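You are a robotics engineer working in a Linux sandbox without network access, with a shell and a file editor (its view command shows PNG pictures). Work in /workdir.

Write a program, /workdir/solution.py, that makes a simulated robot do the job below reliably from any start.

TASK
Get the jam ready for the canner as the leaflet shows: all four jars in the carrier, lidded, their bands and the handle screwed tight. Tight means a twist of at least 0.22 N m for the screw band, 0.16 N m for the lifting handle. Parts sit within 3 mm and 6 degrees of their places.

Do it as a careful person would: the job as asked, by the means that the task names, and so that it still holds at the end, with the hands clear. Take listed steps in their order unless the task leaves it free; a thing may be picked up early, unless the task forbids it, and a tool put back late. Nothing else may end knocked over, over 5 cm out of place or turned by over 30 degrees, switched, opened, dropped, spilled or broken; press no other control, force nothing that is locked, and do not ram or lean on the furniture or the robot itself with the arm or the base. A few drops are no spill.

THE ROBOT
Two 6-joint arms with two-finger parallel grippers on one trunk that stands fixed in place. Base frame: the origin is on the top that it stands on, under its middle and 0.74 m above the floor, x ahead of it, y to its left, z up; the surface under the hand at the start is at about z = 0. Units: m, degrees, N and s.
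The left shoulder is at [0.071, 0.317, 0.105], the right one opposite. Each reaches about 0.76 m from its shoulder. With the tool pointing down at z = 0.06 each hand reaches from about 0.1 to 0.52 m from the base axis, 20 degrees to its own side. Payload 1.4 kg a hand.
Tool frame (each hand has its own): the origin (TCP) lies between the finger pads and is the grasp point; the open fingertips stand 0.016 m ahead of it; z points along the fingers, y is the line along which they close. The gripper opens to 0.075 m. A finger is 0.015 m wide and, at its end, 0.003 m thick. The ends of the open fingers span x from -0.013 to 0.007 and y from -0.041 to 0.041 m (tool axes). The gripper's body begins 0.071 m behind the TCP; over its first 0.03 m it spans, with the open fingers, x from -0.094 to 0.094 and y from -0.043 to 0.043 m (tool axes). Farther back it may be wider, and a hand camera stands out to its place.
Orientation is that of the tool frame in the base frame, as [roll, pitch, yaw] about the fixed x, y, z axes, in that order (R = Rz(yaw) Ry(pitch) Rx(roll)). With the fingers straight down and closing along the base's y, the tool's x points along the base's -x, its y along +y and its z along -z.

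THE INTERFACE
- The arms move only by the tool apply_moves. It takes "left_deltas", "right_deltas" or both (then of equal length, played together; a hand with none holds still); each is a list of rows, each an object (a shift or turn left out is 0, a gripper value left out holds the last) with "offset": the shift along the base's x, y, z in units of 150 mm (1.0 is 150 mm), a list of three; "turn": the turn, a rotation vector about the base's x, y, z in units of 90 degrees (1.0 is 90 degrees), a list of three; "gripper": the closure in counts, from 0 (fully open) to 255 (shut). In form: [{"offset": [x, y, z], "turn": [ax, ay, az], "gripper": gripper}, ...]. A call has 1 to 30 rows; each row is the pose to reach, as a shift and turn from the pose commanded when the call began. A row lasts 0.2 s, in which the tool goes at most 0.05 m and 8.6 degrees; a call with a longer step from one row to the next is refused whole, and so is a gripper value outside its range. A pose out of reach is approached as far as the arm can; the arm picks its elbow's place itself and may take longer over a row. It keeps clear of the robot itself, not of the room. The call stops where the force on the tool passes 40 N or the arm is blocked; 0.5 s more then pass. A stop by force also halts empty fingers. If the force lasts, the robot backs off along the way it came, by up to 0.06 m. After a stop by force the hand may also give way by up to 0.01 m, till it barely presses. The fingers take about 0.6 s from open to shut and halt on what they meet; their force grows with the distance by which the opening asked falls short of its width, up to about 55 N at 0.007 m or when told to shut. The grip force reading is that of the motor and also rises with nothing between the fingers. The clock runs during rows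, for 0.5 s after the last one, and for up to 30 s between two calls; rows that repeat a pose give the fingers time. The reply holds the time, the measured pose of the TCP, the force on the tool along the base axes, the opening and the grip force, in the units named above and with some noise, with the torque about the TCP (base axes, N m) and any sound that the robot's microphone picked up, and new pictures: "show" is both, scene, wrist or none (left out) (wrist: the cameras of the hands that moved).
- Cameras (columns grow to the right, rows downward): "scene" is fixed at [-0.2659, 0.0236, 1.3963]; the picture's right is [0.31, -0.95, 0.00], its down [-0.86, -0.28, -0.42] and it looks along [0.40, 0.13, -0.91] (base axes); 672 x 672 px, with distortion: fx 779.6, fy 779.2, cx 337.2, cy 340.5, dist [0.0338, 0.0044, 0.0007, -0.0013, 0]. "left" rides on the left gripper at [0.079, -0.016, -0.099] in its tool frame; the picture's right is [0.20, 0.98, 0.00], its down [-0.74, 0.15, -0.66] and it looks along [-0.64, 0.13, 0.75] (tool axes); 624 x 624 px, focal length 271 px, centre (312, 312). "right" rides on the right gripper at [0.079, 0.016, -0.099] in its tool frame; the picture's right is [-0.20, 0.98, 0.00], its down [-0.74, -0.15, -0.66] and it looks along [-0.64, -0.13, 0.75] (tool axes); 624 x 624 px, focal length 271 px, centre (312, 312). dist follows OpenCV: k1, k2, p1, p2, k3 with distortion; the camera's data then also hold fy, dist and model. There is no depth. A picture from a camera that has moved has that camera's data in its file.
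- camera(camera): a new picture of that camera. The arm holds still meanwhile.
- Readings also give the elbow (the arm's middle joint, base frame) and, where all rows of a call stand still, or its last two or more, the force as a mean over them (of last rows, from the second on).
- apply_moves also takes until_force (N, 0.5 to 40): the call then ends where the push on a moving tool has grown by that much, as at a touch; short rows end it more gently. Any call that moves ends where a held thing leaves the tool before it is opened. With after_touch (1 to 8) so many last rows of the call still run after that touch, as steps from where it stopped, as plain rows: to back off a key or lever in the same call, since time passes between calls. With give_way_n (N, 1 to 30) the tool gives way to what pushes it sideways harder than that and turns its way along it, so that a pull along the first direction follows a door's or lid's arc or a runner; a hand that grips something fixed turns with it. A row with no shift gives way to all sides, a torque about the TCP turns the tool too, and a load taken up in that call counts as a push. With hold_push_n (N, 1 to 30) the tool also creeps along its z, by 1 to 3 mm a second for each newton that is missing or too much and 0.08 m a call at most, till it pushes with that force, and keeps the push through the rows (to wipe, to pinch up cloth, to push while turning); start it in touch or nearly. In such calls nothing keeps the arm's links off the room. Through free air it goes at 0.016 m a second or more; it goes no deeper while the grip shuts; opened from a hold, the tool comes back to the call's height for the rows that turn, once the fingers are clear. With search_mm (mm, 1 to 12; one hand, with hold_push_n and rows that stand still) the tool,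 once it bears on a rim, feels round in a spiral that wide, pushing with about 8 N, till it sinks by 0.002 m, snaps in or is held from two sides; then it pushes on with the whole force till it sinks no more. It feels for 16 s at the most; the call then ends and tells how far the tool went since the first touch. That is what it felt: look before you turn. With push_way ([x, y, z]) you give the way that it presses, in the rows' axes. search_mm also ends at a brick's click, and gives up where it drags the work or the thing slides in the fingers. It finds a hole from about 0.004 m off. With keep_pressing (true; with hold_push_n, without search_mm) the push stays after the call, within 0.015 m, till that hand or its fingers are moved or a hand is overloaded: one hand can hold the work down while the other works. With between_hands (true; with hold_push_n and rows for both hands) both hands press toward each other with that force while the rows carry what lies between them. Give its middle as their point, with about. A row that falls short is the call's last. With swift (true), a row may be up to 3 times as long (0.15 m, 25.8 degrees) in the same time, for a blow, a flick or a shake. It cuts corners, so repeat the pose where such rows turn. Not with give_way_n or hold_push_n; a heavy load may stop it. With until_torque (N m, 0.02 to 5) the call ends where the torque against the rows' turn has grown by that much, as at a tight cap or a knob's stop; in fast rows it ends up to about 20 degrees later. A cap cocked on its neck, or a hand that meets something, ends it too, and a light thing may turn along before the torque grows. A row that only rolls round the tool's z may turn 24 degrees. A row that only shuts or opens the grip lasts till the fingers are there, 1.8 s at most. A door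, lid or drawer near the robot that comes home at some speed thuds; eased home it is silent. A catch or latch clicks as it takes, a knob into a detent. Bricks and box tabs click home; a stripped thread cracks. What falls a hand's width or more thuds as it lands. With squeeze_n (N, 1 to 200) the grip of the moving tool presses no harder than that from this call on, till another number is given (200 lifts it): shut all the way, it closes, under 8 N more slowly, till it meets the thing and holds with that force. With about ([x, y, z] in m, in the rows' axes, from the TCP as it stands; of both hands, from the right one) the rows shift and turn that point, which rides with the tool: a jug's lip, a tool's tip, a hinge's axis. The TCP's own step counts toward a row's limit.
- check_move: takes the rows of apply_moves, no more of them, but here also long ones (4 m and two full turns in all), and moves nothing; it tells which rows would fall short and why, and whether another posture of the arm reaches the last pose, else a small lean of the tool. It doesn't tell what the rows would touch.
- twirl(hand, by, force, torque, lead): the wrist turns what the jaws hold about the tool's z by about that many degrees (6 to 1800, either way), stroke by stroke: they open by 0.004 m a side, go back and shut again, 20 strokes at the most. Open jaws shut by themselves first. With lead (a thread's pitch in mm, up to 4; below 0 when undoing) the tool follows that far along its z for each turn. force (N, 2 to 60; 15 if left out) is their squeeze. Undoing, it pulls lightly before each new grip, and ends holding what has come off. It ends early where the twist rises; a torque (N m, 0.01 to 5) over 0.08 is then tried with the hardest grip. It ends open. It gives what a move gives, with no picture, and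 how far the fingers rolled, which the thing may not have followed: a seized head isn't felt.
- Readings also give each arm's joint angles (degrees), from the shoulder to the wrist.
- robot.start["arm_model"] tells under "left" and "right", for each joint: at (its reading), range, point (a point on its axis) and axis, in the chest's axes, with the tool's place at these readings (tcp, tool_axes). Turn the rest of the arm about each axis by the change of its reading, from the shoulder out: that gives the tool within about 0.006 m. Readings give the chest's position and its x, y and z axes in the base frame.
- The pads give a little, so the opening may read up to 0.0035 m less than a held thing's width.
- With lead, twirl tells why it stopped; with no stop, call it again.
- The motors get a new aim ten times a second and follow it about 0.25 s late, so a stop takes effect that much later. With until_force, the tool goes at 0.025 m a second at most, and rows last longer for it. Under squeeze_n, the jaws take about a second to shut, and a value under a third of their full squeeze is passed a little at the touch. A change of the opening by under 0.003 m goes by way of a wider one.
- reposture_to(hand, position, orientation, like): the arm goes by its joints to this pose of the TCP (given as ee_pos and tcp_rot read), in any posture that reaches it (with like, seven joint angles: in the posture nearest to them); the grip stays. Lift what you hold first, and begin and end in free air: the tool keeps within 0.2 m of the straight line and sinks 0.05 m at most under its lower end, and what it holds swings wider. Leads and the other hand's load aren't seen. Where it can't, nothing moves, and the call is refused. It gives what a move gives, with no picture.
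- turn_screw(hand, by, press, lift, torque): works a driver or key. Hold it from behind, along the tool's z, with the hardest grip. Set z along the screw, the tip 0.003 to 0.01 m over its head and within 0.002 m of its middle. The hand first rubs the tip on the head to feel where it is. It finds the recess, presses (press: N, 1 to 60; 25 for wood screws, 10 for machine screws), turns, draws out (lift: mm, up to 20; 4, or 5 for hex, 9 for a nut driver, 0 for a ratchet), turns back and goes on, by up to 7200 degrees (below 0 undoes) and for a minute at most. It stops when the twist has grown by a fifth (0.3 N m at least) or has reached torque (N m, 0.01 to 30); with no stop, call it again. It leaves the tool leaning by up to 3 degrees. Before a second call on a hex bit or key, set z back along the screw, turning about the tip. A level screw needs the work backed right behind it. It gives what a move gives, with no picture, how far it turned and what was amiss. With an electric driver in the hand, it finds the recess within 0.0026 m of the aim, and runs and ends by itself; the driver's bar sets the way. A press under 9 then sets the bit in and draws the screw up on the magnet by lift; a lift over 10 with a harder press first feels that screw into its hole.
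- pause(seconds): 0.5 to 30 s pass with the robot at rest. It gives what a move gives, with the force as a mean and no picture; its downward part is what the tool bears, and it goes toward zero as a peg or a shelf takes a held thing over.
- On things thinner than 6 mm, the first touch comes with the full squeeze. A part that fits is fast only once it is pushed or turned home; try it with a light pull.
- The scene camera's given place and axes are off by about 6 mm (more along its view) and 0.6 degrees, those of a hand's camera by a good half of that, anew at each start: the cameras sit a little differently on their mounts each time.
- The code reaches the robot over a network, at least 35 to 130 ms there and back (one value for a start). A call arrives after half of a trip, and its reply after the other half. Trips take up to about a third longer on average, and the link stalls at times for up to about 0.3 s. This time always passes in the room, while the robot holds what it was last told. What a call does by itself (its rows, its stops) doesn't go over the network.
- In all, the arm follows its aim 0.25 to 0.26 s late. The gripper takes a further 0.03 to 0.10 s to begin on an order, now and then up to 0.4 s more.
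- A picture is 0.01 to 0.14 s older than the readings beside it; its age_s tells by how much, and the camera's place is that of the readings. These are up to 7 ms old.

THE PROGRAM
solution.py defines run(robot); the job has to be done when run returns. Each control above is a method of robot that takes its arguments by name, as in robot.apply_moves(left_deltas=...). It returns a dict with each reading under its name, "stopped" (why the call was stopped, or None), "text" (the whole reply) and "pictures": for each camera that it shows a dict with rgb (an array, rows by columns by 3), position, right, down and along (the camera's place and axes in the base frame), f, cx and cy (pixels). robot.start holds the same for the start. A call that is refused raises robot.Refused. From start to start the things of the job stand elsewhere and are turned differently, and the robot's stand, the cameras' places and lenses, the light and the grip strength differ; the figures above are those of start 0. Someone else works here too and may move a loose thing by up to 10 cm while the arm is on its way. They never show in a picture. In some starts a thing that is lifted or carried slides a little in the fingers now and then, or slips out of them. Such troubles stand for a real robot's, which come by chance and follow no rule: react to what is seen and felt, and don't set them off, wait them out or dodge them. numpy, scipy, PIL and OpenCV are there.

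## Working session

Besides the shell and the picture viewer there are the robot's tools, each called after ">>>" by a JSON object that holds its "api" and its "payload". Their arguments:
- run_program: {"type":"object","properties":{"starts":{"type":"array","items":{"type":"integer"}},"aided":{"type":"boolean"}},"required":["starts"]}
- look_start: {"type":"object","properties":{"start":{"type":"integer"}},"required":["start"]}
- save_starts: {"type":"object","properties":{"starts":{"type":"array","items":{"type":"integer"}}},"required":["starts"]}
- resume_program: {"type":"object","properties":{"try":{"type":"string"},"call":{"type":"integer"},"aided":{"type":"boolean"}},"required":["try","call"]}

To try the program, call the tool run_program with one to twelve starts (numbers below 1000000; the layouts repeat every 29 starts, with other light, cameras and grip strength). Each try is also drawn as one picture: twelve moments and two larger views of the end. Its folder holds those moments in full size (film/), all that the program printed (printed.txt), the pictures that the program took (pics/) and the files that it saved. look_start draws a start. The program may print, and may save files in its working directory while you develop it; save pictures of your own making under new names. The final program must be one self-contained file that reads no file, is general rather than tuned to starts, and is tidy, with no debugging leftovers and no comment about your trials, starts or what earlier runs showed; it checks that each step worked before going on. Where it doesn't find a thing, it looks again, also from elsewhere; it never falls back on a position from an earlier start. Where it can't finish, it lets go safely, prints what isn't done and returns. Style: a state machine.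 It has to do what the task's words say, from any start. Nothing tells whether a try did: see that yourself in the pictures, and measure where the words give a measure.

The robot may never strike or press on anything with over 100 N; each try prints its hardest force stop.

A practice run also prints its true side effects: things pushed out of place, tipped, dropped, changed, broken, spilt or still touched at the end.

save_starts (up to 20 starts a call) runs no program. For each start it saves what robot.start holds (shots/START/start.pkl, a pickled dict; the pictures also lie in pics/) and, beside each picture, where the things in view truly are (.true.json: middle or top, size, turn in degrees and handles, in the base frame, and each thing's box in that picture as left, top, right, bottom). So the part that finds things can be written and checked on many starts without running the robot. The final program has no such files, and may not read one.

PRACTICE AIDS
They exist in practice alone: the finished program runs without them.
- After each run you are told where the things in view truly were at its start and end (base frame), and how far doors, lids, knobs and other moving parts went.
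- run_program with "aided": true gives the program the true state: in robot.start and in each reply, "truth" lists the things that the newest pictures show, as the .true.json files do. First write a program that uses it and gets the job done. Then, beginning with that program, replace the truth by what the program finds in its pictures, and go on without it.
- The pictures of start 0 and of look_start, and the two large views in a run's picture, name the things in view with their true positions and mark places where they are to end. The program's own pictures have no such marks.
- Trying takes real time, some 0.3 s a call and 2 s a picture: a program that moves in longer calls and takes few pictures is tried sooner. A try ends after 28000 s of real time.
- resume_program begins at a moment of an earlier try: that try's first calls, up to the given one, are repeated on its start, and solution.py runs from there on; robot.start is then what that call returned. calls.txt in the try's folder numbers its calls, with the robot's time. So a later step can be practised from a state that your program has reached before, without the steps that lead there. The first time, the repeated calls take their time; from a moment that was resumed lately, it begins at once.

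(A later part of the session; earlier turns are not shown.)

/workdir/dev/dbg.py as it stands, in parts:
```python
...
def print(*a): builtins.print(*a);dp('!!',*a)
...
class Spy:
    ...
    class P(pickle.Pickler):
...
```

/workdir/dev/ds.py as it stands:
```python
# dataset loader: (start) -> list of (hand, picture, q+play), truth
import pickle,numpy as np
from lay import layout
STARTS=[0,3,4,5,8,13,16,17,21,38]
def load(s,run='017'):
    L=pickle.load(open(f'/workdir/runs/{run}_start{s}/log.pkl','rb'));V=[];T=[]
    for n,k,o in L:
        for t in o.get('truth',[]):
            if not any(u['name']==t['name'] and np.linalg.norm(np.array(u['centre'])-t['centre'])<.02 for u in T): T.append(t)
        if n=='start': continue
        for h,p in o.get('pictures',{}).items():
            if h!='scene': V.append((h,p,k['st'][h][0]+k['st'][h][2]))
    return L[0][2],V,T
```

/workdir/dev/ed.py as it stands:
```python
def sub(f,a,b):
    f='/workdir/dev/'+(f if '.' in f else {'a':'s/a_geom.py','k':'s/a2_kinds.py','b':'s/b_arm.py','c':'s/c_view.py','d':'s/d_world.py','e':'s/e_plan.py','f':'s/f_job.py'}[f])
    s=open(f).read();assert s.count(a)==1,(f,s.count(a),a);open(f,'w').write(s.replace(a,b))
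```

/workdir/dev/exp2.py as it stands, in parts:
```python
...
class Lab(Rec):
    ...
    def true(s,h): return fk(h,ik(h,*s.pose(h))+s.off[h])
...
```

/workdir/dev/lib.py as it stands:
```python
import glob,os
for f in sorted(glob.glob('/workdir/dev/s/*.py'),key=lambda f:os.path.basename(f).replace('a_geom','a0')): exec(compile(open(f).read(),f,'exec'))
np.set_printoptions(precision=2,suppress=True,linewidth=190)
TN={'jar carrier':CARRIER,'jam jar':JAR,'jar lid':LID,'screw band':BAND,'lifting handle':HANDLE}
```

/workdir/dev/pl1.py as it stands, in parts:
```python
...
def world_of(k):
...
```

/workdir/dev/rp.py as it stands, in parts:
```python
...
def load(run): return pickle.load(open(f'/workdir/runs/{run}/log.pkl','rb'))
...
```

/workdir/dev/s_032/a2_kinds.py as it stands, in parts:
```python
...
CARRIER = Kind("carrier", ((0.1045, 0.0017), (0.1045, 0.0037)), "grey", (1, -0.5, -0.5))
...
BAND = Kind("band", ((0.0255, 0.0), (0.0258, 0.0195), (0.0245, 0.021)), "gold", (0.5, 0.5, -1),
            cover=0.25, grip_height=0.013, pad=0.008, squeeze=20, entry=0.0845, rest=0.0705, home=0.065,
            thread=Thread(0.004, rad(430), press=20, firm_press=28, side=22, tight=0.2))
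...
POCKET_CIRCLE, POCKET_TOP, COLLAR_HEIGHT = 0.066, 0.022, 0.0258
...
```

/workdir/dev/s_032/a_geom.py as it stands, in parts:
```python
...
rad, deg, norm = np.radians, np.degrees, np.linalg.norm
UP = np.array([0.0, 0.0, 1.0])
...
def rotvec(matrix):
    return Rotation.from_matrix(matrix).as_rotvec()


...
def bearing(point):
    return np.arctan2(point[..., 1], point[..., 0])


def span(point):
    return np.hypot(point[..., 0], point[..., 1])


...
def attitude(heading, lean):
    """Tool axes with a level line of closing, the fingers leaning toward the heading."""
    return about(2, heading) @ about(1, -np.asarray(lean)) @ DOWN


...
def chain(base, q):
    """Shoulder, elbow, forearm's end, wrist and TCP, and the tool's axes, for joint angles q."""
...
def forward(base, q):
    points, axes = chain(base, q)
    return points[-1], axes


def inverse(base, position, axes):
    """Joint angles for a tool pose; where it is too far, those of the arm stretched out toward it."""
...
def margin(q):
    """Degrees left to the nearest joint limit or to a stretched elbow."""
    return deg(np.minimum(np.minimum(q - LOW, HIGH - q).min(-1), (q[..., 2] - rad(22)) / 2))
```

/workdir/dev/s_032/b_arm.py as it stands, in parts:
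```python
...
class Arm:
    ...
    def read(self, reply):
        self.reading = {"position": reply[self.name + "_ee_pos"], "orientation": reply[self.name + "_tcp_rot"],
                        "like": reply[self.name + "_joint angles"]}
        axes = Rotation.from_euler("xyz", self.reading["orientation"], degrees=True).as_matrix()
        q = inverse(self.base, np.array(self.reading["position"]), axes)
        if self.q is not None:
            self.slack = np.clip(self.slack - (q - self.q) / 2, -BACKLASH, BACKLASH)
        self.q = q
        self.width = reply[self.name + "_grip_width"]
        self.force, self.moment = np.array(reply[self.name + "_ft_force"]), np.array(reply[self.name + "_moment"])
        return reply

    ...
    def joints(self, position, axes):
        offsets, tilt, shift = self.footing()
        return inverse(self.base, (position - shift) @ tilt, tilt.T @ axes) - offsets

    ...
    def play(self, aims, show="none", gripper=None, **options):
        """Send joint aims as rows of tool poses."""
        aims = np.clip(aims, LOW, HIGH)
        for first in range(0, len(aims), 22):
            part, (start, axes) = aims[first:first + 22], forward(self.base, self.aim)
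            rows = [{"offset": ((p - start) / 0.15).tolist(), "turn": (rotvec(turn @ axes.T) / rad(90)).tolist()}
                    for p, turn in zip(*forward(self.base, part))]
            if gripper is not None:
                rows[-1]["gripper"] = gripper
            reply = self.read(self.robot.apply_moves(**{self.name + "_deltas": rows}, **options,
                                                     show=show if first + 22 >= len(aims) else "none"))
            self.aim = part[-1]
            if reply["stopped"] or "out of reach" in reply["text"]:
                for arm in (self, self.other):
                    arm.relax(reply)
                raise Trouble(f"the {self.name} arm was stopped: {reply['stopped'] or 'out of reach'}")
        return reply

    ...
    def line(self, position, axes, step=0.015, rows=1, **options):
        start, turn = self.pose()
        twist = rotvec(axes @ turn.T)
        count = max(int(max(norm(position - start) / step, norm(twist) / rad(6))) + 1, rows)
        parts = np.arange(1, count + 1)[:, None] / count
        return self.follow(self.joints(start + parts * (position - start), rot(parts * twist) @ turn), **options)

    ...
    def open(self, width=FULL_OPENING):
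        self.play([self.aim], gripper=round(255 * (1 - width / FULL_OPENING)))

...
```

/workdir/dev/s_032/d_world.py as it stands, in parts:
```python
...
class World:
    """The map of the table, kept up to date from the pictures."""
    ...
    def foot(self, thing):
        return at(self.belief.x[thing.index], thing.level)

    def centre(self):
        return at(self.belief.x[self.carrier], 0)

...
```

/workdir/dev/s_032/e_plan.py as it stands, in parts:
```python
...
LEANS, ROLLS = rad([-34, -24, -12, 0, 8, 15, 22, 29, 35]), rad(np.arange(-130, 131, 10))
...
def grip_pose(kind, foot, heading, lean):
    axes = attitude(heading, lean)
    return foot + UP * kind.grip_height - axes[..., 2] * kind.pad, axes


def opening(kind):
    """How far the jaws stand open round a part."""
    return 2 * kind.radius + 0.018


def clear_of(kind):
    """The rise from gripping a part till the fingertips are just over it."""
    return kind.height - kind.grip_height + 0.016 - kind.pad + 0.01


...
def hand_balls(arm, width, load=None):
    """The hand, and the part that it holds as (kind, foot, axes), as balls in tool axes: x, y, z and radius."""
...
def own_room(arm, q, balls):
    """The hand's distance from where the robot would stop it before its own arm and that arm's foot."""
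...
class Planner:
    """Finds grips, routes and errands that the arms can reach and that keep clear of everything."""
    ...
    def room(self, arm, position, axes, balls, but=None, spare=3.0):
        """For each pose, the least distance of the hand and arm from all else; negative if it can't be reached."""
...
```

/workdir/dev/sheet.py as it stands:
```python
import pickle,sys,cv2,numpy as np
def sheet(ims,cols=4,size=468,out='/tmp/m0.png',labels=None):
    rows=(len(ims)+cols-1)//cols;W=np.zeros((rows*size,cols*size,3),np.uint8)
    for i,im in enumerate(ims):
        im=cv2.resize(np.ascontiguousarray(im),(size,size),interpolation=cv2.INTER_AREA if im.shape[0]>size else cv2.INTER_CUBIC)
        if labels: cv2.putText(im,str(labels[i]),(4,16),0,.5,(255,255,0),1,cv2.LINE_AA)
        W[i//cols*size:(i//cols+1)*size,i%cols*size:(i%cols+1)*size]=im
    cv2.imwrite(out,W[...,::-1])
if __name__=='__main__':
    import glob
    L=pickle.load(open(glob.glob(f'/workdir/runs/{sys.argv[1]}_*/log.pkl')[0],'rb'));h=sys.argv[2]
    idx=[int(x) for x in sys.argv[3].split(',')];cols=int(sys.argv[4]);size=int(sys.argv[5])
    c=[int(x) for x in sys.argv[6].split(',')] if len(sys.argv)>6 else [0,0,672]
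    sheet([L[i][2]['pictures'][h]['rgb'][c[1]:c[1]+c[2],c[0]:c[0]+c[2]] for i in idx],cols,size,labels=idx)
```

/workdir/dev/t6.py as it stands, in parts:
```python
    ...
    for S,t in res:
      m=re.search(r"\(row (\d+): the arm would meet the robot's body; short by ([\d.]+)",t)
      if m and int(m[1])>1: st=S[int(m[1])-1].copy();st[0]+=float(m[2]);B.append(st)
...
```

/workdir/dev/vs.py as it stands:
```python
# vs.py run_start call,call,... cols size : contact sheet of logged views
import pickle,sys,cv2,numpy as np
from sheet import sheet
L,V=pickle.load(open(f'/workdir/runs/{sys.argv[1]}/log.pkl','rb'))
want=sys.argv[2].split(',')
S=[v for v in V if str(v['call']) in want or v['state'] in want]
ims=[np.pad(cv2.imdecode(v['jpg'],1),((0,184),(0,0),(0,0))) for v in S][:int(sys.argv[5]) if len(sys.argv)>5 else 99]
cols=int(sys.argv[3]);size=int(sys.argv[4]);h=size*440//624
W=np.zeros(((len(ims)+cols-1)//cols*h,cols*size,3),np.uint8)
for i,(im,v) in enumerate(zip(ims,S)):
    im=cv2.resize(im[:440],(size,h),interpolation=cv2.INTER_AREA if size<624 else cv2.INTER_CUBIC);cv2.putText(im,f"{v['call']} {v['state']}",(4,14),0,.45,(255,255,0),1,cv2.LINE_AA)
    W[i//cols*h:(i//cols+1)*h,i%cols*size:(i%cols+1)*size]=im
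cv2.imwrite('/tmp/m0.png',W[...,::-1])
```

View /workdir/start0/pics/000_scene.png

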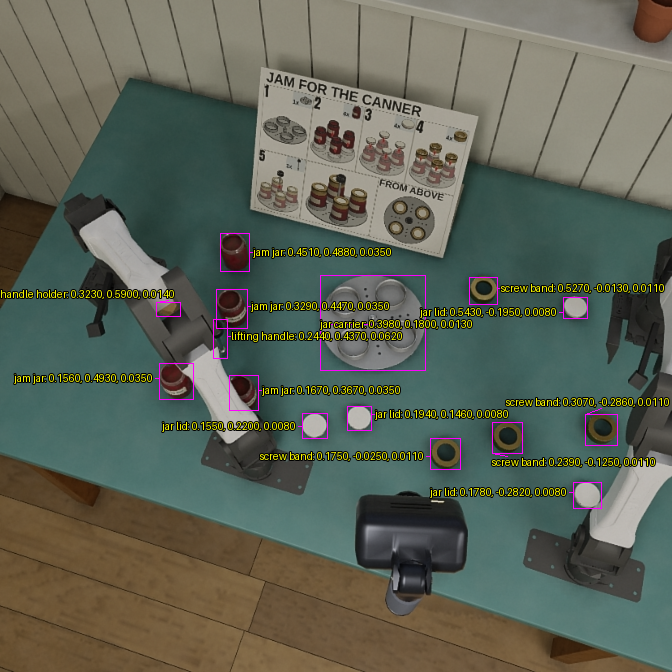

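```bash
cd /workdir; cat > /tmp/b1.py <<'P'
import sys,pickle,numpy as np,glob,re
exec(''.join(open(f'/workdir/dev/s/{n}.py').read() for n in 'a_geom a2_kinds b_arm c_view d_world e_plan'.split()))
np.set_printoptions(precision=0,suppress=True,linewidth=220)
class A: pass
for f in sorted(glob.glob('/workdir/runs/0[23]*/log.pkl')):
    try: log,_=pickle.load(open(f,'rb'))
    except Exception as e: continue
    for i,(n,k,o) in enumerate(log,1):
        t=o.get('text','')
        if "robot's body" in t and n=='apply_moves':
            name='left' if 'left hand out' in t else 'right'
            a=A();a.side=1 if name=='left' else -1;a.base=np.array([.06,.3*a.side,0])
            p=np.array(o[name+'_ee_pos']);ax=Rotation.from_euler('xyz',o[name+'_tcp_rot'],degrees=True).as_matrix()
            q=inverse(a.base,p,ax);pts,_=chain(a.base,q);balls=hand_balls(a,o[name+'_grip_width'])
            h=p+balls[:,:3]@ax.T
            j=(span(h)-balls[:,3]).argmin()
            links=np.array([a_+part*(b-a_) for a_,b in ((pts[0],pts[1]),(pts[1],pts[2]),(pts[2],pts[3]),(pts[3],p-ax[:,2]*.07)) for part in np.linspace(0,1,11)])
            l=span(links).argmin()
            gb=(abs(h-[.06,-.3,0])-[0.041,0.107,0.075]).max(-1)-balls[:,3]
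            print(f.split('/')[3],i,name,'p',p*1e3,'q',deg(q),'own %.0f'%(own_room(a,q,balls)*1e3),'mast ball',j,'%.0f'%((span(h[j])-balls[j,3])*1e3),h[j]*1e3,'link',l,'%.0f'%(span(links[l])*1e3),links[l]*1e3,'rbase %.0f'%(gb.min()*1e3),gb.argmin(),re.search(r'short by \S+',t)[0])
P
python /tmp/b1.py | cut -c1-260; python - <<'P'
import json
for s in (4,33):
    d=json.load(open(f'/workdir/shots/{s}/pics/000_scene.true.json'))
    d=d if isinstance(d,list) else d.get('things',d)
    print([(t['name'][-4:],t['centre'][:2]) for t in d if 'band' in t['name'] or 'lid' in t['name']])
P
```

```text
022_start19 227 right p [ 246. -250.   88.] q [ 15. -23. 130.  57.   4.  14.] own 16 mast ball 41 296 [ 198. -220.  154.] link 15 305 [  78. -295.  342.] rbase 65 0 short by 0.002
032_start62 393 left p [  23. -150.   73.] q [-81.  42.  67.  72. -25.  82.] own 226 mast ball 41 97 [ 43. -87. 138.] link 15 109 [108.   7. 292.] rbase 3 58 short by 0.005
032_start62 400 left p [  25. -151.   77.] q [-80.  42.  66.  72. -25.  82.] own 226 mast ball 41 98 [ 45. -88. 142.] link 15 110 [110.   8. 295.] rbase 2 53 short by 0.004
032_start62 411 right p [  24. -154.   70.] q [ 78.   0. 127.  74.  15. -32.] own 2 mast ball 8 83 [ 67. -73. 124.] link 21 123 [111. -53. 270.] rbase 2 46 short by 0.004
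032_start62 423 left p [  24. -152.   72.] q [-81.  42.  67.  72. -25.  83.] own 227 mast ball 41 98 [ 44. -88. 137.] link 15 109 [109.   7. 292.] rbase 2 58 short by 0.006
032_start62 430 left p [  26. -150.   74.] q [-78.  43.  69.  71. -35.  78.] own 222 mast ball 41 102 [ 56. -85. 133.] link 14 123 [119.  30. 286.] rbase 3 63 short by 0.017
032_start62 441 right p [  23. -154.   73.] q [ 79.   0. 126.  75.  15. -31.] own 3 mast ball 38 81 [ 58. -57.  89.] link 21 121 [110. -51. 273.] rbase 3 46 short by 0.009
032_start62 453 left p [  24. -151.   72.] q [-81.  42.  68.  71. -25.  82.] own 228 mast ball 41 97 [ 44. -87. 137.] link 15 109 [109.   8. 293.] rbase 2 58 short by 0.015
032_start62 460 left p [  27. -151.   77.] q [-77.  44.  67.  73. -35.  78.] own 220 mast ball 36 104 [ 48. -92. 123.] link 14 124 [121.  27. 285.] rbase 2 63 short by 0.004
032_start62 471 right p [  24. -156.   76.] q [ 78.  -1. 126.  76.  15. -31.] own 0 mast ball 38 83 [ 59. -59.  92.] link 21 123 [111. -54. 276.] rbase 0 46 short by 0.009
032_start62 483 left p [  22. -151.   74.] q [-81.  41.  68.  71. -25.  82.] own 228 mast ball 41 97 [ 42. -87. 138.] link 15 108 [108.   9. 294.] rbase 2 58 short by 0.015
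032_start62 490 left p [  26. -152.   76.] q [-78.  44.  67.  72. -35.  79.] own 221 mast ball 41 104 [ 56. -87. 136.] link 14 123 [120.  28. 285.] rbase 1 63 short by 0.004
032_start62 497 left p [  23. -148.   71.] q [-80.  42.  68.  72. -25.  82.] own 226 mast ball 41 96 [ 43. -85. 137.] link 15 109 [109.   8. 292.] rbase 2 51 short by 0.004
032_start62 504 left p [  27. -150.   76.] q [-77.  44.  68.  71. -35.  78.] own 221 mast ball 36 103 [ 48. -91. 121.] link 14 124 [121.  30. 286.] rbase 3 63 short by 0.018
032_start62 511 left p [  25. -149.   76.] q [-78.  43.  68.  72. -35.  78.] own 221 mast ball 36 101 [ 46. -90. 121.] link 14 123 [119.  30. 286.] rbase 4 63 short by 0.003
032_start62 523 right p [  24. -154.   52.] q [ 79.   2. 129.  70.  15. -31.] own 2 mast ball 38 81 [ 58. -57.  68.] link 21 121 [110. -51. 252.] rbase 2 46 short by 0.01
032_start62 533 left p [  23. -152.   69.] q [-81.  42.  68.  71. -25.  83.] own 228 mast ball 41 98 [ 43. -88. 134.] link 15 109 [109.   7. 291.] rbase 0 51 short by 0.018
032_start62 540 left p [  26. -150.   76.] q [-78.  44.  68.  72. -35.  79.] own 220 mast ball 36 103 [ 47. -91. 122.] link 14 123 [120.  29. 285.] rbase 3 63 short by 0.005
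[(' lid', [0.385, -0.209]), (' lid', [0.436, -0.027]), (' lid', [0.261, -0.171]), (' lid', [0.058, 0.096]), ('band', [0.353, -0.081]), ('band', [0.021, -0.152]), ('band', [0.164, -0.315]), ('band', [0.221, -0.032])]
[(' lid', [0.385, -0.209]), (' lid', [0.436, -0.027]), (' lid', [0.261, -0.171]), (' lid', [0.058, 0.096]), ('band', [0.353, -0.081]), ('band', [0.021, -0.152]), ('band', [0.164, -0.315]), ('band', [0.221, -0.032])]
```

```bash
cd /workdir/dev; grep -l check_move *.py; grep -rh "check_move" ../runs/*/calls.txt | wc -l; ls ../runs | tr '\n' ' '; for r in ../runs/*start4; do echo $r; cat $r/printed.txt | cut -c1-200 | tail -8; done; cat pl1.py; cat build.sh
```

```text
e1.py
1351
003_start2 004_start2 005_start2 006_start2 007_start1 007_start19 007_start2 008_start16 008_start2 008_start27 009_start1 009_start19 010_start19 011_start19 012_start19 013_start19 014_start19 015_start19 016_start19 017_start0 017_start13 017_start16 017_start17 017_start21 017_start3 017_start38 017_start4 017_start5 017_start8 018_start0 018_start19 019_start0 019_start19 020_start0 020_start19 021_start0 022_start0 022_start19 023_start0 023_start19 024_start0 024_start1 024_start10 024_start11 024_start2 024_start3 024_start4 024_start5 024_start6 024_start7 024_start8 024_start9 025_start5 026_start5 027_start5 028_start5 029_start5 030_start5 031_start12 031_start14 031_start15 031_start16 031_start17 031_start18 031_start20 031_start22 031_start23 031_start24 031_start34 031_start36 032_start12 032_start60 032_start62 032_start66 032_start69 032_start71 032_start74 032_start76 032_start77 032_start79 032_start83 032_start86 033_start69 ../runs/017_start4
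../runs/024_start4
recover: out of the right arm's reach
recover: out of the right arm's reach
recover: out of the right arm's reach
recover: out of the right arm's reach
recover: out of the right arm's reach
recover: out of the right arm's reach
recover: out of the right arm's reach
Not in place: 2 lid(s), 4 band(s), 1 handle(s)
# planner check on all layouts (truth as map)
exec(open('lib.py').read())
import ds,pickle,sys,time,types,glob
from lay import layout
st=ds.load(0)[0];extra={s%29:ds.load(s)[2] for s in ds.STARTS}
def world_of(k):
    T=extra.get(k) or layout(k);W=World(types.SimpleNamespace(start=st));W.bare[:]=(abs(GRID[...,1])<.7)&(GRID[...,0]<.75)
    for t in T:
        kd=TN.get(t['name']);c=np.array(t['centre'])
        if kd is CARRIER: W.belief.x[W.carrier]=[*c[:2],rad(t['yaw'])]
        elif kd: W.loose.append(Thing(kd,W.belief.add(c[:2],[0,0]),clearest=1))
        elif t['name']=='leaflet':
            a=rad(t['yaw']+90);W.leaflet=(at(c,0)-polar(.093,a),a);W.bare&=((GRID-W.leaflet[0])@about(2,a))[...,0]<0
        else: W.bare&=span(GRID-c)>.05
    return W
if __name__=='__main__':
  for k in map(int,sys.argv[1].split(',')) if len(sys.argv)>1 else range(29):
    W=world_of(k);P=Planner(W);out='';t0=time.time();n0=len(W.loose)
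    for kind in PARTS:
        while W.empty_seats(kind) and len(out)<400:
            if not W.parts(kind): out+=' (unknown)';W.seated[kind].add(W.empty_seats(kind)[0]);continue
            e=P.errand(kind)
            if e is None: out+=f' FAIL {kind.name} {[W.foot(t)[:2] for t in W.parts(kind)]}';W.seated[kind]=set(range(4 if kind is not HANDLE else 1));W.loose=[t for t in W.loose if t.kind is not kind];break
            out+=f" {kind.name[0] if e.seat is not None else '>'}{e.arm.name[0].upper()}{deg(e.lean):.0f}"+(f'/{deg(e.stroke[0]-e.stroke[1]):.0f}' if e.stroke else '')
            if e.seat is None: W.belief.x[e.thing.index]=e.spot[:2]
            else: W.loose.remove(e.thing);W.seated[kind].add(e.seat)
    print(k,n0,out,'%.0fs'%(time.time()-t0),flush=True)
#!/bin/bash
# build.sh            -> final file;  build.sh dev [extra.py] -> with the debugging tail
cd /workdir/dev
cat s/a_geom.py s/a2_kinds.py s/b_arm.py s/c_view.py s/d_world.py s/e_plan.py s/f_job.py > ../solution.py
if [ "$1" = dev ]; then
  echo "KEEP=True;YAWS=VERB=False;SNAP=STOP=HOOK=None;MORE=''" >> ../solution.py
  [ -n "$2" ] && cat "$2" >> ../solution.py
  cat dbg.py >> ../solution.py
fi
python -m py_compile ../solution.py && wc -l ../solution.py
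```

```bash
cd /workdir/dev; python vs.py 032_start62 391,392,409,410,551 3 520; ls ../runs/032_start62/pics | sed -n '1,3p'
```

```text
000_left.json
000_left.png
000_right.json
```

View /tmp/m0.png

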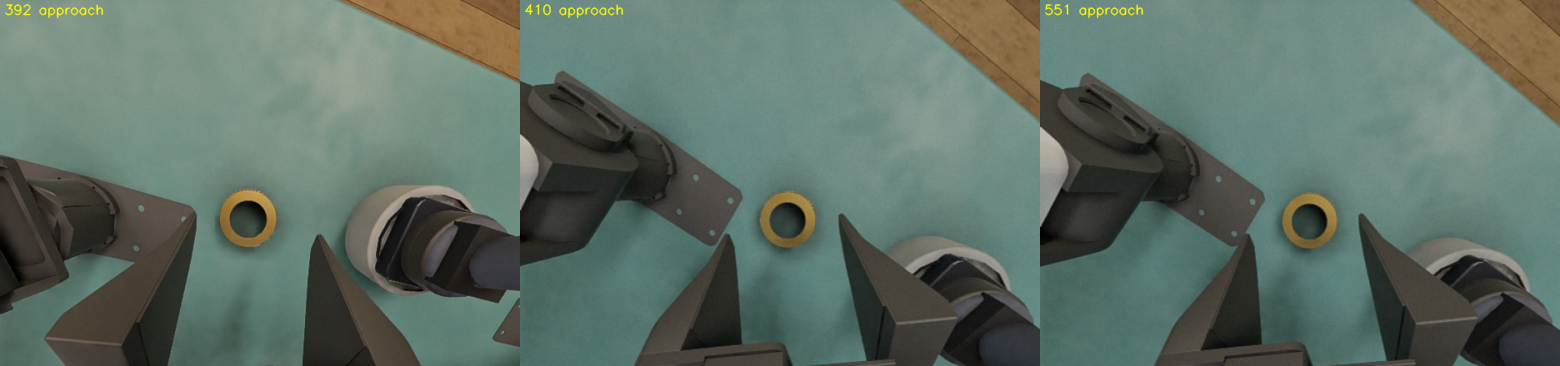

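```bash
cd /workdir/dev; cat e1.py | head -60; grep -l check_move ../runs/*/calls.txt; cat x.py; cat res.sh
```

```text
def run(robot):
    r=Rec(robot);h='left'
    print(type(robot.start['truth']),str(robot.start['truth'])[:300])
    try:
        C=np.array(r.truth('jar carrier')[0]['centre'])
        first=True
        for dx,dy,z,roll,lean in [(0,0,.12,0,0),(0,0,.08,0,0),(0,0,.05,0,0),(0,0,.12,0,0),(0,0,.12,45,0),(0,0,.12,90,0),(0,0,.12,45,0),(0,0,.12,0,0),(0,0,.12,-45,0),(0,0,.12,-90,0),(0,0,.12,-45,0),(0,0,.12,0,0),(0,.05,.12,0,0),(0,0,.12,0,0),(0,-.05,.12,0,0),(0,0,.12,0,0),(-.08,0,.12,0,0),(0,0,.12,0,0),(0,0,.2,0,20),(0,0,.12,0,0),(-.13,0,.1,0,0),(.06,0,.09,0,0)]:
            p=np.array([C[0]+dx,C[1]+dy,z]);R=pose_at(h,p,roll,lean)
            o=r.goto(h,p,R,hold=2,show='wrist');r.say(h,str((dx,dy,z,roll,lean))+' m%.0f'%margin(ik(h,p,R)))
            if first: print(o['text']);print(o.keys());first=False
        r.goto(h,[C[0],C[1],.11],pose_at(h,C));r.say(h)
        for d in ([.002,0,0],)*4+([-.002,0,0],)*5+([0,.002,0],)*4+([0,-.002,0],)*5+([0,0,.002],)*4+([0,0,-.002],)*6:
            r.delta(h,d);r.say(h,str(d))
        o=r.call('check_move',left_deltas=[{'offset':[2,0,0]}]);print(o)
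        o=r.call('camera',camera='scene');print(o.keys(),o['text'])
    finally: r.save()
../runs/003_start2/calls.txt
../runs/020_start0/calls.txt
../runs/020_start19/calls.txt
../runs/021_start0/calls.txt
VERB=True;YAWS=True
#!/bin/bash
# res.sh RUN CALL STATE [extra.py]: build a program that goes on from that snapshot
cd /workdir/dev
f=$(printf "../runs/$1/snap_%04d_$3.b64" $2)
{ echo "SNAP='$(cat $f)';FIRST='$3';CALL0=$2;VERB=False;YAWS=True"; [ -n "$4" ] && cat $4; } > xr.py
./build.sh dev xr.py
```

```bash
cd /workdir/dev; cat ed.py lib.py; cat > /tmp/g4.py <<'P'
import sys;sys.argv=['x'];import os;os.chdir('/workdir/dev');sys.path.insert(0,'.')
__name__='m';exec(open('pl1.py').read())
np.set_printoptions(precision=0,suppress=True,linewidth=250)
W=world_of(4);P=Planner(W)
W.loose=[t for t in W.loose if t.kind is BAND]
t=min(W.loose,key=lambda t:span(W.foot(t)));foot=W.foot(t);print(foot*1e3)
for arm in W.arms:
  for w in (opening(BAND),.063):
    headings=bearing(foot-arm.base)+ROLLS
    position,axes=grip_pose(BAND,foot+UP*np.array([0,clear_of(BAND)])[:,None,None,None],headings,LEANS[:,None])
    least=P.room(arm,position,axes,hand_balls(arm,w),foot).min(0)
    print(arm.name,w);print('   ',deg(ROLLS))
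    for l,r in zip(LEANS,least):
        if r.max()>-.02: print('%3.0f'%deg(l),np.clip(r*1e3,-99,99))
P
python - <<'P'
from ed import sub
sub('e','''    """The hand's distance from where the robot would stop it before its own arm and that arm's foot."""''','''    """The hand's distance from where the robot would stop it before its own arm or an arm's foot."""''')
sub('e','''    return (np.min([*gaps, (abs(hand - arm.base) - [0.041, 0.107, 0.075]).max(-1)], 0) - balls[:, 3]).min(-1)''',
'''    gaps += [(abs(hand - base) - [0.046, 0.112, 0.08]).max(-1) for base in (arm.base, arm.other.base)]
    return (np.min(gaps, 0) - balls[:, 3]).min(-1)''')
P
python /tmp/g4.py
```

```text
def sub(f,a,b):
    f='/workdir/dev/'+(f if '.' in f else {'a':'s/a_geom.py','k':'s/a2_kinds.py','b':'s/b_arm.py','c':'s/c_view.py','d':'s/d_world.py','e':'s/e_plan.py','f':'s/f_job.py'}[f])
    s=open(f).read();assert s.count(a)==1,(f,s.count(a),a);open(f,'w').write(s.replace(a,b))
import glob,os
for f in sorted(glob.glob('/workdir/dev/s/*.py'),key=lambda f:os.path.basename(f).replace('a_geom','a0')): exec(compile(open(f).read(),f,'exec'))
np.set_printoptions(precision=2,suppress=True,linewidth=190)
TN={'jar carrier':CARRIER,'jam jar':JAR,'jar lid':LID,'screw band':BAND,'lifting handle':HANDLE}
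[  21. -152.    0.]
left 0.0696
    [-130. -120. -110. -100.  -90.  -80.  -70.  -60.  -50.  -40.  -30.  -20.  -10.    0.   10.   20.   30.   40.   50.   60.   70.   80.   90.  100.  110.  120.  130.]
-34 [-99. -41. -43. -37. -47. -99. -99. -99. -99. -99. -99. -99. -99. -99. -99. -99. -99. -99. -99. -99. -99. -99. -17. -14.  -9.  -5. -99.]
-24 [-99. -56. -59. -55. -57. -99. -99. -99. -99. -99. -99. -99. -99. -99. -99. -99. -99. -99. -99. -99. -99. -99. -15. -15. -11.  -6. -99.]
-12 [-99. -78. -82. -77. -66. -76. -99. -99. -99. -99. -99. -99. -99. -99. -99. -99. -99. -99. -99. -99. -99. -24. -14. -13. -14. -16. -99.]
 35 [-99. -99. -99. -99. -21. -20. -24. -25. -24. -33. -41. -48. -55. -62. -70. -79. -89. -93. -81. -76. -90. -86. -69. -99. -99. -99. -99.]
left 0.063
    [-130. -120. -110. -100.  -90.  -80.  -70.  -60.  -50.  -40.  -30.  -20.  -10.    0.   10.   20.   30.   40.   50.   60.   70.   80.   90.  100.  110.  120.  130.]
-34 [-99. -41. -43. -37. -47. -99. -99. -99. -99. -99. -99. -99. -99. -99. -99. -99. -99. -99. -99. -99. -99. -99. -17. -11.  -6.  -2. -99.]
-24 [-99. -56. -59. -55. -57. -99. -99. -99. -99. -99. -99. -99. -99. -99. -99. -99. -99. -99. -99. -99. -99. -99. -14. -11.  -8.  -3. -99.]
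-12 [-99. -78. -82. -77. -66. -76. -99. -99. -99. -99. -99. -99. -99. -99. -99. -99. -99. -99. -99. -99. -99. -21. -11. -12. -13. -16. -99.]
 35 [-99. -99. -99. -99. -21. -20. -24. -25. -24. -33. -41. -48. -55. -62. -70. -79. -89. -93. -81. -76. -90. -86. -69. -99. -99. -99. -99.]
right 0.0696
    [-130. -120. -110. -100.  -90.  -80.  -70.  -60.  -50.  -40.  -30.  -20.  -10.    0.   10.   20.   30.   40.   50.   60.   70.   80.   90.  100.  110.  120.  130.]
-34 [-35. -25. -17. -13. -10.  -3.  -1.   2.  -6. -27. -44. -68. -93. -82. -57. -38. -20.   1.   1.  -4.  -3.  -6. -99. -99. -99. -99. -99.]
-24 [-34. -24. -15. -14. -10.  -6.  -1.   2.  -7. -27. -47. -68. -85. -78. -58. -37. -19.   1.   1.  -3.  -5.  -6. -10. -15. -99. -99. -99.]
-12 [-32. -23. -13. -12. -13.  -9.  -5.   1.  -7. -23. -30. -34. -39. -38. -31. -29. -17.   0.   2.  -3.  -7. -11. -14. -11. -10. -11. -17.]
  0 [-21. -21. -12.  -4. -12. -13. -10.  -5.  -4. -14. -16. -11.  -7. -13. -18. -17. -11.   1.   2.  -2.  -9. -14. -11.  -7.  -9. -13. -99.]
  8 [-99. -14. -12.  -5.  -8. -15. -13. -10.  -5.  -6.  -4.   0. -15. -28. -33. -29. -17.  -2.  -2.  -6. -15. -14. -10.  -7. -10.  -9. -99.]
 15 [-99. -99.  -8.  -5.  -7. -12. -16. -13.  -8.  -8.  -1.  -3. -21. -35. -41. -35. -20.  -6.  -5. -11. -16. -13.  -8.  -8. -10. -99. -99.]
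 22 [-99. -99. -99.  -6.  -7. -11. -16. -17. -12. -11.  -7.  -7. -26. -44. -52. -42. -24. -18. -10. -15. -17. -13. -10.  -6. -99. -99. -99.]
 29 [-99. -99. -99. -99.  -6.  -8. -13. -20. -16. -15. -14.  -8. -28. -45. -54. -43. -32. -16. -15. -20. -17. -15.  -8. -99. -99. -99. -99.]
 35 [-99. -99. -99. -99. -99.  -7. -15. -19. -19. -19. -18. -10. -24. -39. -45. -45. -28. -16. -19. -21. -19. -15. -99. -99. -99. -99. -99.]
right 0.063
    [-130. -120. -110. -100.  -90.  -80.  -70.  -60.  -50.  -40.  -30.  -20.  -10.    0.   10.   20.   30.   40.   50.   60.   70.   80.   90.  100.  110.  120.  130.]
-34 [-32. -22. -17. -10.  -7.   0.   2.   4.  -6. -26. -44. -68. -93. -82. -57. -38. -19.   1.   0.  -0.  -3.  -3. -99. -99. -99. -99. -99.]
-24 [-31. -21. -15. -10.  -7.  -4.   2.   5.  -6. -26. -47. -68. -85. -78. -58. -37. -18.   1.   1.  -0.  -3.  -6.  -7. -12. -99. -99. -99.]
-12 [-29. -20. -10. -11. -10.  -6.  -3.   3.  -5. -20. -28. -34. -39. -38. -31. -26. -14.   1.   2.  -0.  -4.  -8. -11.  -8.  -8.  -9. -15.]
  0 [-21. -18.  -9.  -3. -11. -10.  -7.  -3.  -1. -12. -15. -11.  -7. -13. -18. -16.  -9.   3.   3.  -2.  -9. -11.  -8.  -5.  -7. -10. -99.]
  8 [-99. -13.  -9.  -1.  -7. -13. -11.  -7.  -5.  -4.  -4.   0. -15. -28. -33. -29. -17.  -2.   1.  -7. -13. -10.  -6.  -5.  -7.  -7. -99.]
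 15 [-99. -99.  -7.  -2.  -4.  -9. -14. -11.  -8.  -7.  -0.  -3. -21. -35. -41. -35. -20.  -4.  -5. -12. -13. -10.  -8.  -5.  -7. -99. -99.]
 22 [-99. -99. -99.  -3.  -4.  -9. -14. -14. -11. -11.  -7.  -7. -26. -44. -52. -42. -24. -18. -11. -16. -13. -11.  -6.  -3. -99. -99. -99.]
 29 [-99. -99. -99. -99.  -5.  -7. -11. -17. -15. -15. -13.  -8. -28. -45. -54. -43. -32. -16. -15. -17. -15. -13.  -5. -99. -99. -99. -99.]
 35 [-99. -99. -99. -99. -99.  -5. -12. -17. -19. -19. -18. -10. -24. -39. -45. -45. -28. -13. -19. -19. -19. -12. -99. -99. -99. -99. -99.]
```

```bash
cd /workdir; cat > /tmp/mast.py <<'P'
import glob,json,numpy as np,cv2
out=[]
for f in sorted(glob.glob('/workdir/runs/032_start62/pics/*_[lr]*.json')):
    if 'true' in f: continue
    d=json.load(open(f))
    o=np.array(d['position']);R=np.array([d['right'],d['down'],d['along']])
    def pr(P):
        l=(P-o)@R.T;return l[:,:2]/l[:,2:]*d['f']+[d['cx'],d['cy']],l[:,2]
    p,z=pr(np.array([[0,0,0],[0,0,.15]]))
    if z.min()>0.05 and (p>20).all() and (p[:,0]<600).all() and (p[:,1]<400).all(): out.append((f,d,np.hypot(*o[:2])))
print(len(out),[(f[-14:],round(r,2)) for f,_,r in out])
ims=[]
out.sort(key=lambda t:t[2])
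for f,d,r in [out[0],out[len(out)//4],out[len(out)//2],out[-1]]:
    im=cv2.imread(f.replace('.json','.png'));im=cv2.resize(im,None,fx=2,fy=2,interpolation=cv2.INTER_CUBIC)
    o=np.array(d['position']);R=np.array([d['right'],d['down'],d['along']])
    a=np.linspace(0,2*np.pi,40)
    for rr,h,c in ((.065,0,(0,0,255)),(.065,.05,(0,255,255)),(.04,.1,(0,255,0)),(.03,.15,(255,0,255)),(.03,.2,(255,255,0))):
        P=np.c_[rr*np.cos(a),rr*np.sin(a),a*0+h];l=(P-o)@R.T
        if l[:,2].min()>.02: cv2.polylines(im,[np.int32((l[:,:2]/l[:,2:]*d['f']+[d['cx'],d['cy']])*2)],True,c,1)
    cv2.putText(im,f[-14:],(5,25),0,.8,(0,255,255),2)
    ims.append(cv2.resize(im[:900],(830,600)))
cv2.imwrite('/tmp/m1.png',np.vstack([np.hstack(ims[:2]),np.hstack(ims[2:])]))
P
python /tmp/mast.py
```

```text
8 [('/225_left.json', np.float64(0.24)), ('469_right.json', np.float64(0.24)), ('501_right.json', np.float64(0.23)), ('532_right.json', np.float64(0.24)), ('585_right.json', np.float64(0.24)), ('/795_left.json', np.float64(0.42)), ('/808_left.json', np.float64(0.4)), ('/812_left.json', np.float64(0.4))]
```

View /tmp/m1.png

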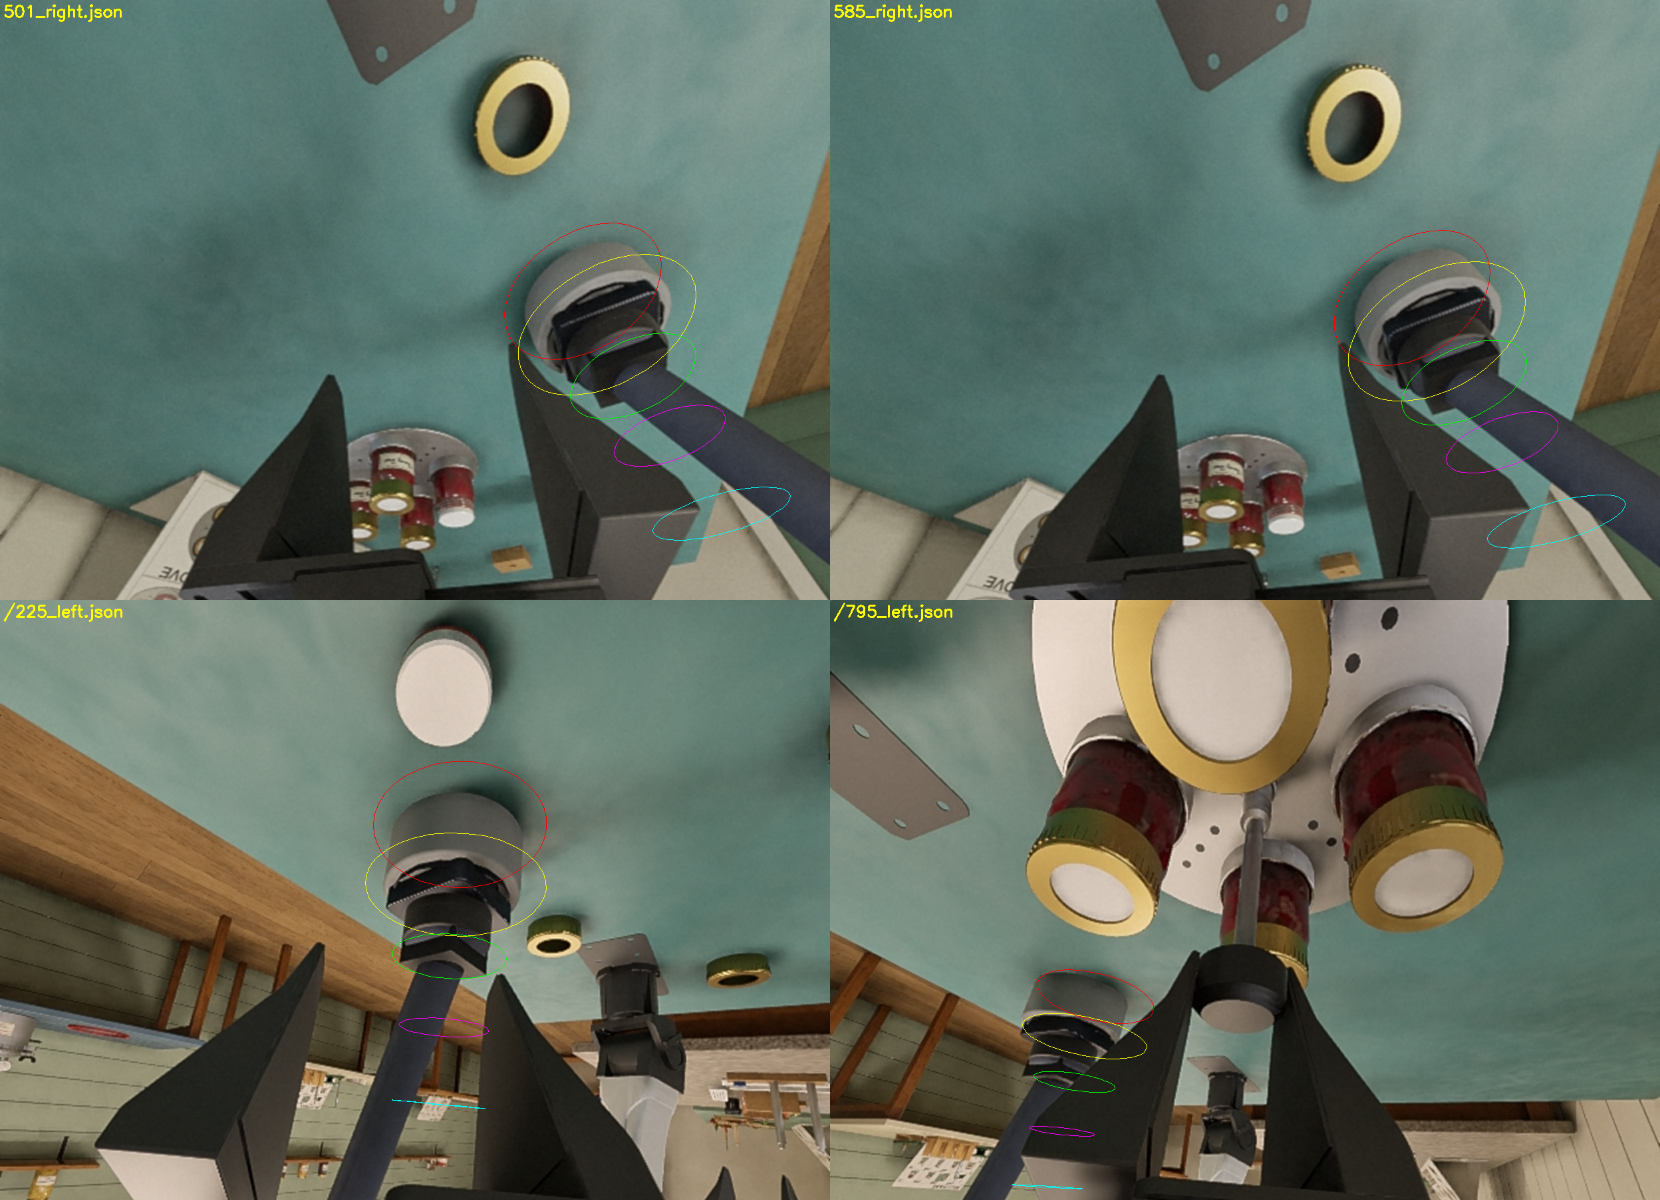

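```bash
cd /workdir/dev; python - <<'P'
from ed import sub
sub('d','''np.array(posts + [(0, 0, 0.065, 1), (*self.centre()[:2], CARRIER.radius, POCKET_TOP)])''','''np.array([*posts, *MAST, (*self.centre()[:2], CARRIER.radius, POCKET_TOP)])''')
sub('a','''FULL_OPENING = 0.075
''','''FULL_OPENING = 0.075
MAST = ((0, 0, 0.056, 0.075), (0, 0, 0.042, 1))     # as upright cylinders: x, y, radius and height
''')
P
cat s/a_geom.py s/a2_kinds.py s/b_arm.py s/c_view.py s/d_world.py s/e_plan.py > ../solution.py; cat >> ../solution.py <<'P'
import pickle,re
def run(robot):
    W=World(robot);P=Planner(W);W.belief.x[:]=0;W.belief.x[W.carrier]=[.4,.4,0];arm=W.arms[1];out=[]
    arm.open(opening(BAND))
    arm.line(np.array([.3,-.25,.2]),attitude(rad(10),rad(20)))
    arm.line(np.array([.2,-.15,.2]),attitude(rad(45),rad(20)))
    p0,a0=forward(arm.base,arm.aim)
    for foot,leans,rolls in (([.021,-.152,0],[-34,-24,-12,0,8,15],range(-90,70,10)),([.04,-.1,0],[-24,0,15],range(-80,41,20))):
      foot=np.array(foot)
      for lean in leans:
        for roll in rolls:
            h=bearing(foot-arm.base)+rad(roll)
            ps=[grip_pose(BAND,foot+UP*z,h,rad(lean)) for z in (.1,.06,.03,0)]
            if margin(arm.joints(*ps[-1]))<0: continue
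            pre=(np.array([.15,-.15,.15]),ps[0][1])
            rows=[{"offset":((p-p0)/.15).tolist(),"turn":(rotvec(a@a0.T)/rad(90)).tolist()} for p,a in [pre]+ps]
            try: t=robot.check_move(right_deltas=rows)['text']
            except robot.Refused as e: t=str(e)
            out.append((foot,lean,roll,t))
    pickle.dump(out,open('cm.pkl','wb'))
    print(out[0],out[40])
P
```

```text
(no output)
```

>>> {"api": "run_program", "payload": {"starts": [62], "aided": true}}

```text
start 62: the program ran to its end; ended at 18 s after 120 calls; force stops 0; side effects: none; picture: runs/034_start62/film.png
truly, at the start (base frame, m): jar carrier middle [0.267, 0.173, 0.013], turned -56.0 degrees; jam jar middle [0.271, 0.372, 0.035], turned -65.0 degrees; jar lid middle [0.385, -0.209, 0.008], turned 162.0 degrees; jam jar middle [0.177, 0.437, 0.035], turned 17.0 degrees; jar lid middle [0.436, -0.027, 0.008], turned -175.0 degrees; jam jar middle [0.106, 0.558, 0.035], turned -65.0 degrees; jar lid middle [0.261, -0.171, 0.008], turned 151.0 degrees; jam jar middle [0.39, 0.371, 0.035], turned 170.0 degrees; jar lid middle [0.058, 0.096, 0.008], turned -15.0 degrees; screw band middle [0.353, -0.081, 0.011], turned -72.0 degrees; screw band middle [0.021, -0.152, 0.011], turned -96.0 degrees; screw band middle [0.164, -0.315, 0.011], turned -117.0 degrees; screw band middle [0.221, -0.032, 0.011], turned 126.0 degrees; lifting handle middle [0.401, 0.584, 0.062], turned -158.0 degrees; leaflet middle [0.584, 0.252, 0.133], turned -84.0 degrees; handle holder middle [0.223, 0.59, 0.014], turned -90.0 degrees
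truly, at the end (base frame, m): jar carrier middle [0.267, 0.173, 0.013], turned -56.0 degrees; jam jar middle [0.271, 0.372, 0.035], turned -65.0 degrees; jar lid middle [0.385, -0.209, 0.008], turned 162.0 degrees; jam jar middle [0.177, 0.437, 0.035], turned 17.0 degrees; jar lid middle [0.436, -0.027, 0.008], turned -175.0 degrees; jam jar middle [0.106, 0.558, 0.035], turned -65.0 degrees; jar lid middle [0.261, -0.171, 0.008], turned 151.0 degrees; jam jar middle [0.39, 0.371, 0.035], turned 170.0 degrees; jar lid middle [0.058, 0.096, 0.008], turned -15.0 degrees; screw band middle [0.353, -0.081, 0.011], turned -72.0 degrees; screw band middle [0.021, -0.152, 0.011], turned -96.0 degrees; screw band middle [0.164, -0.315, 0.011], turned -117.0 degrees; screw band middle [0.221, -0.032, 0.011], turned 126.0 degrees; lifting handle middle [0.401, 0.584, 0.062], turned -158.0 degrees; leaflet middle [0.584, 0.252, 0.133], turned -84.0 degrees; handle holder middle [0.223, 0.59, 0.014], turned -90.0 degrees
(array([ 0.021, -0.152,  0.   ]), -34, -90, 'right hand would fall short: row 1, 2, 4, 5 (row 1: joint 4 at its end (1 is at the shoulder); short by 0.04 m and 38.0 degrees; no clear posture reaches the last pose from here; it does with the tool turned by [-12.0, -3.0, 8.0] degrees about the base axes)') (array([ 0.021, -0.152,  0.   ]), -12, -10, 'right hand would fall short: row 1, 3, 4, 5 (row 1: joint 4 at its end (1 is at the shoulder); short by 0.003 m and 3.0 degrees; no clear posture reaches the last pose from here; it does with the tool turned by [-1.0, 15.0, -3.0] degrees about the base axes)')
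```

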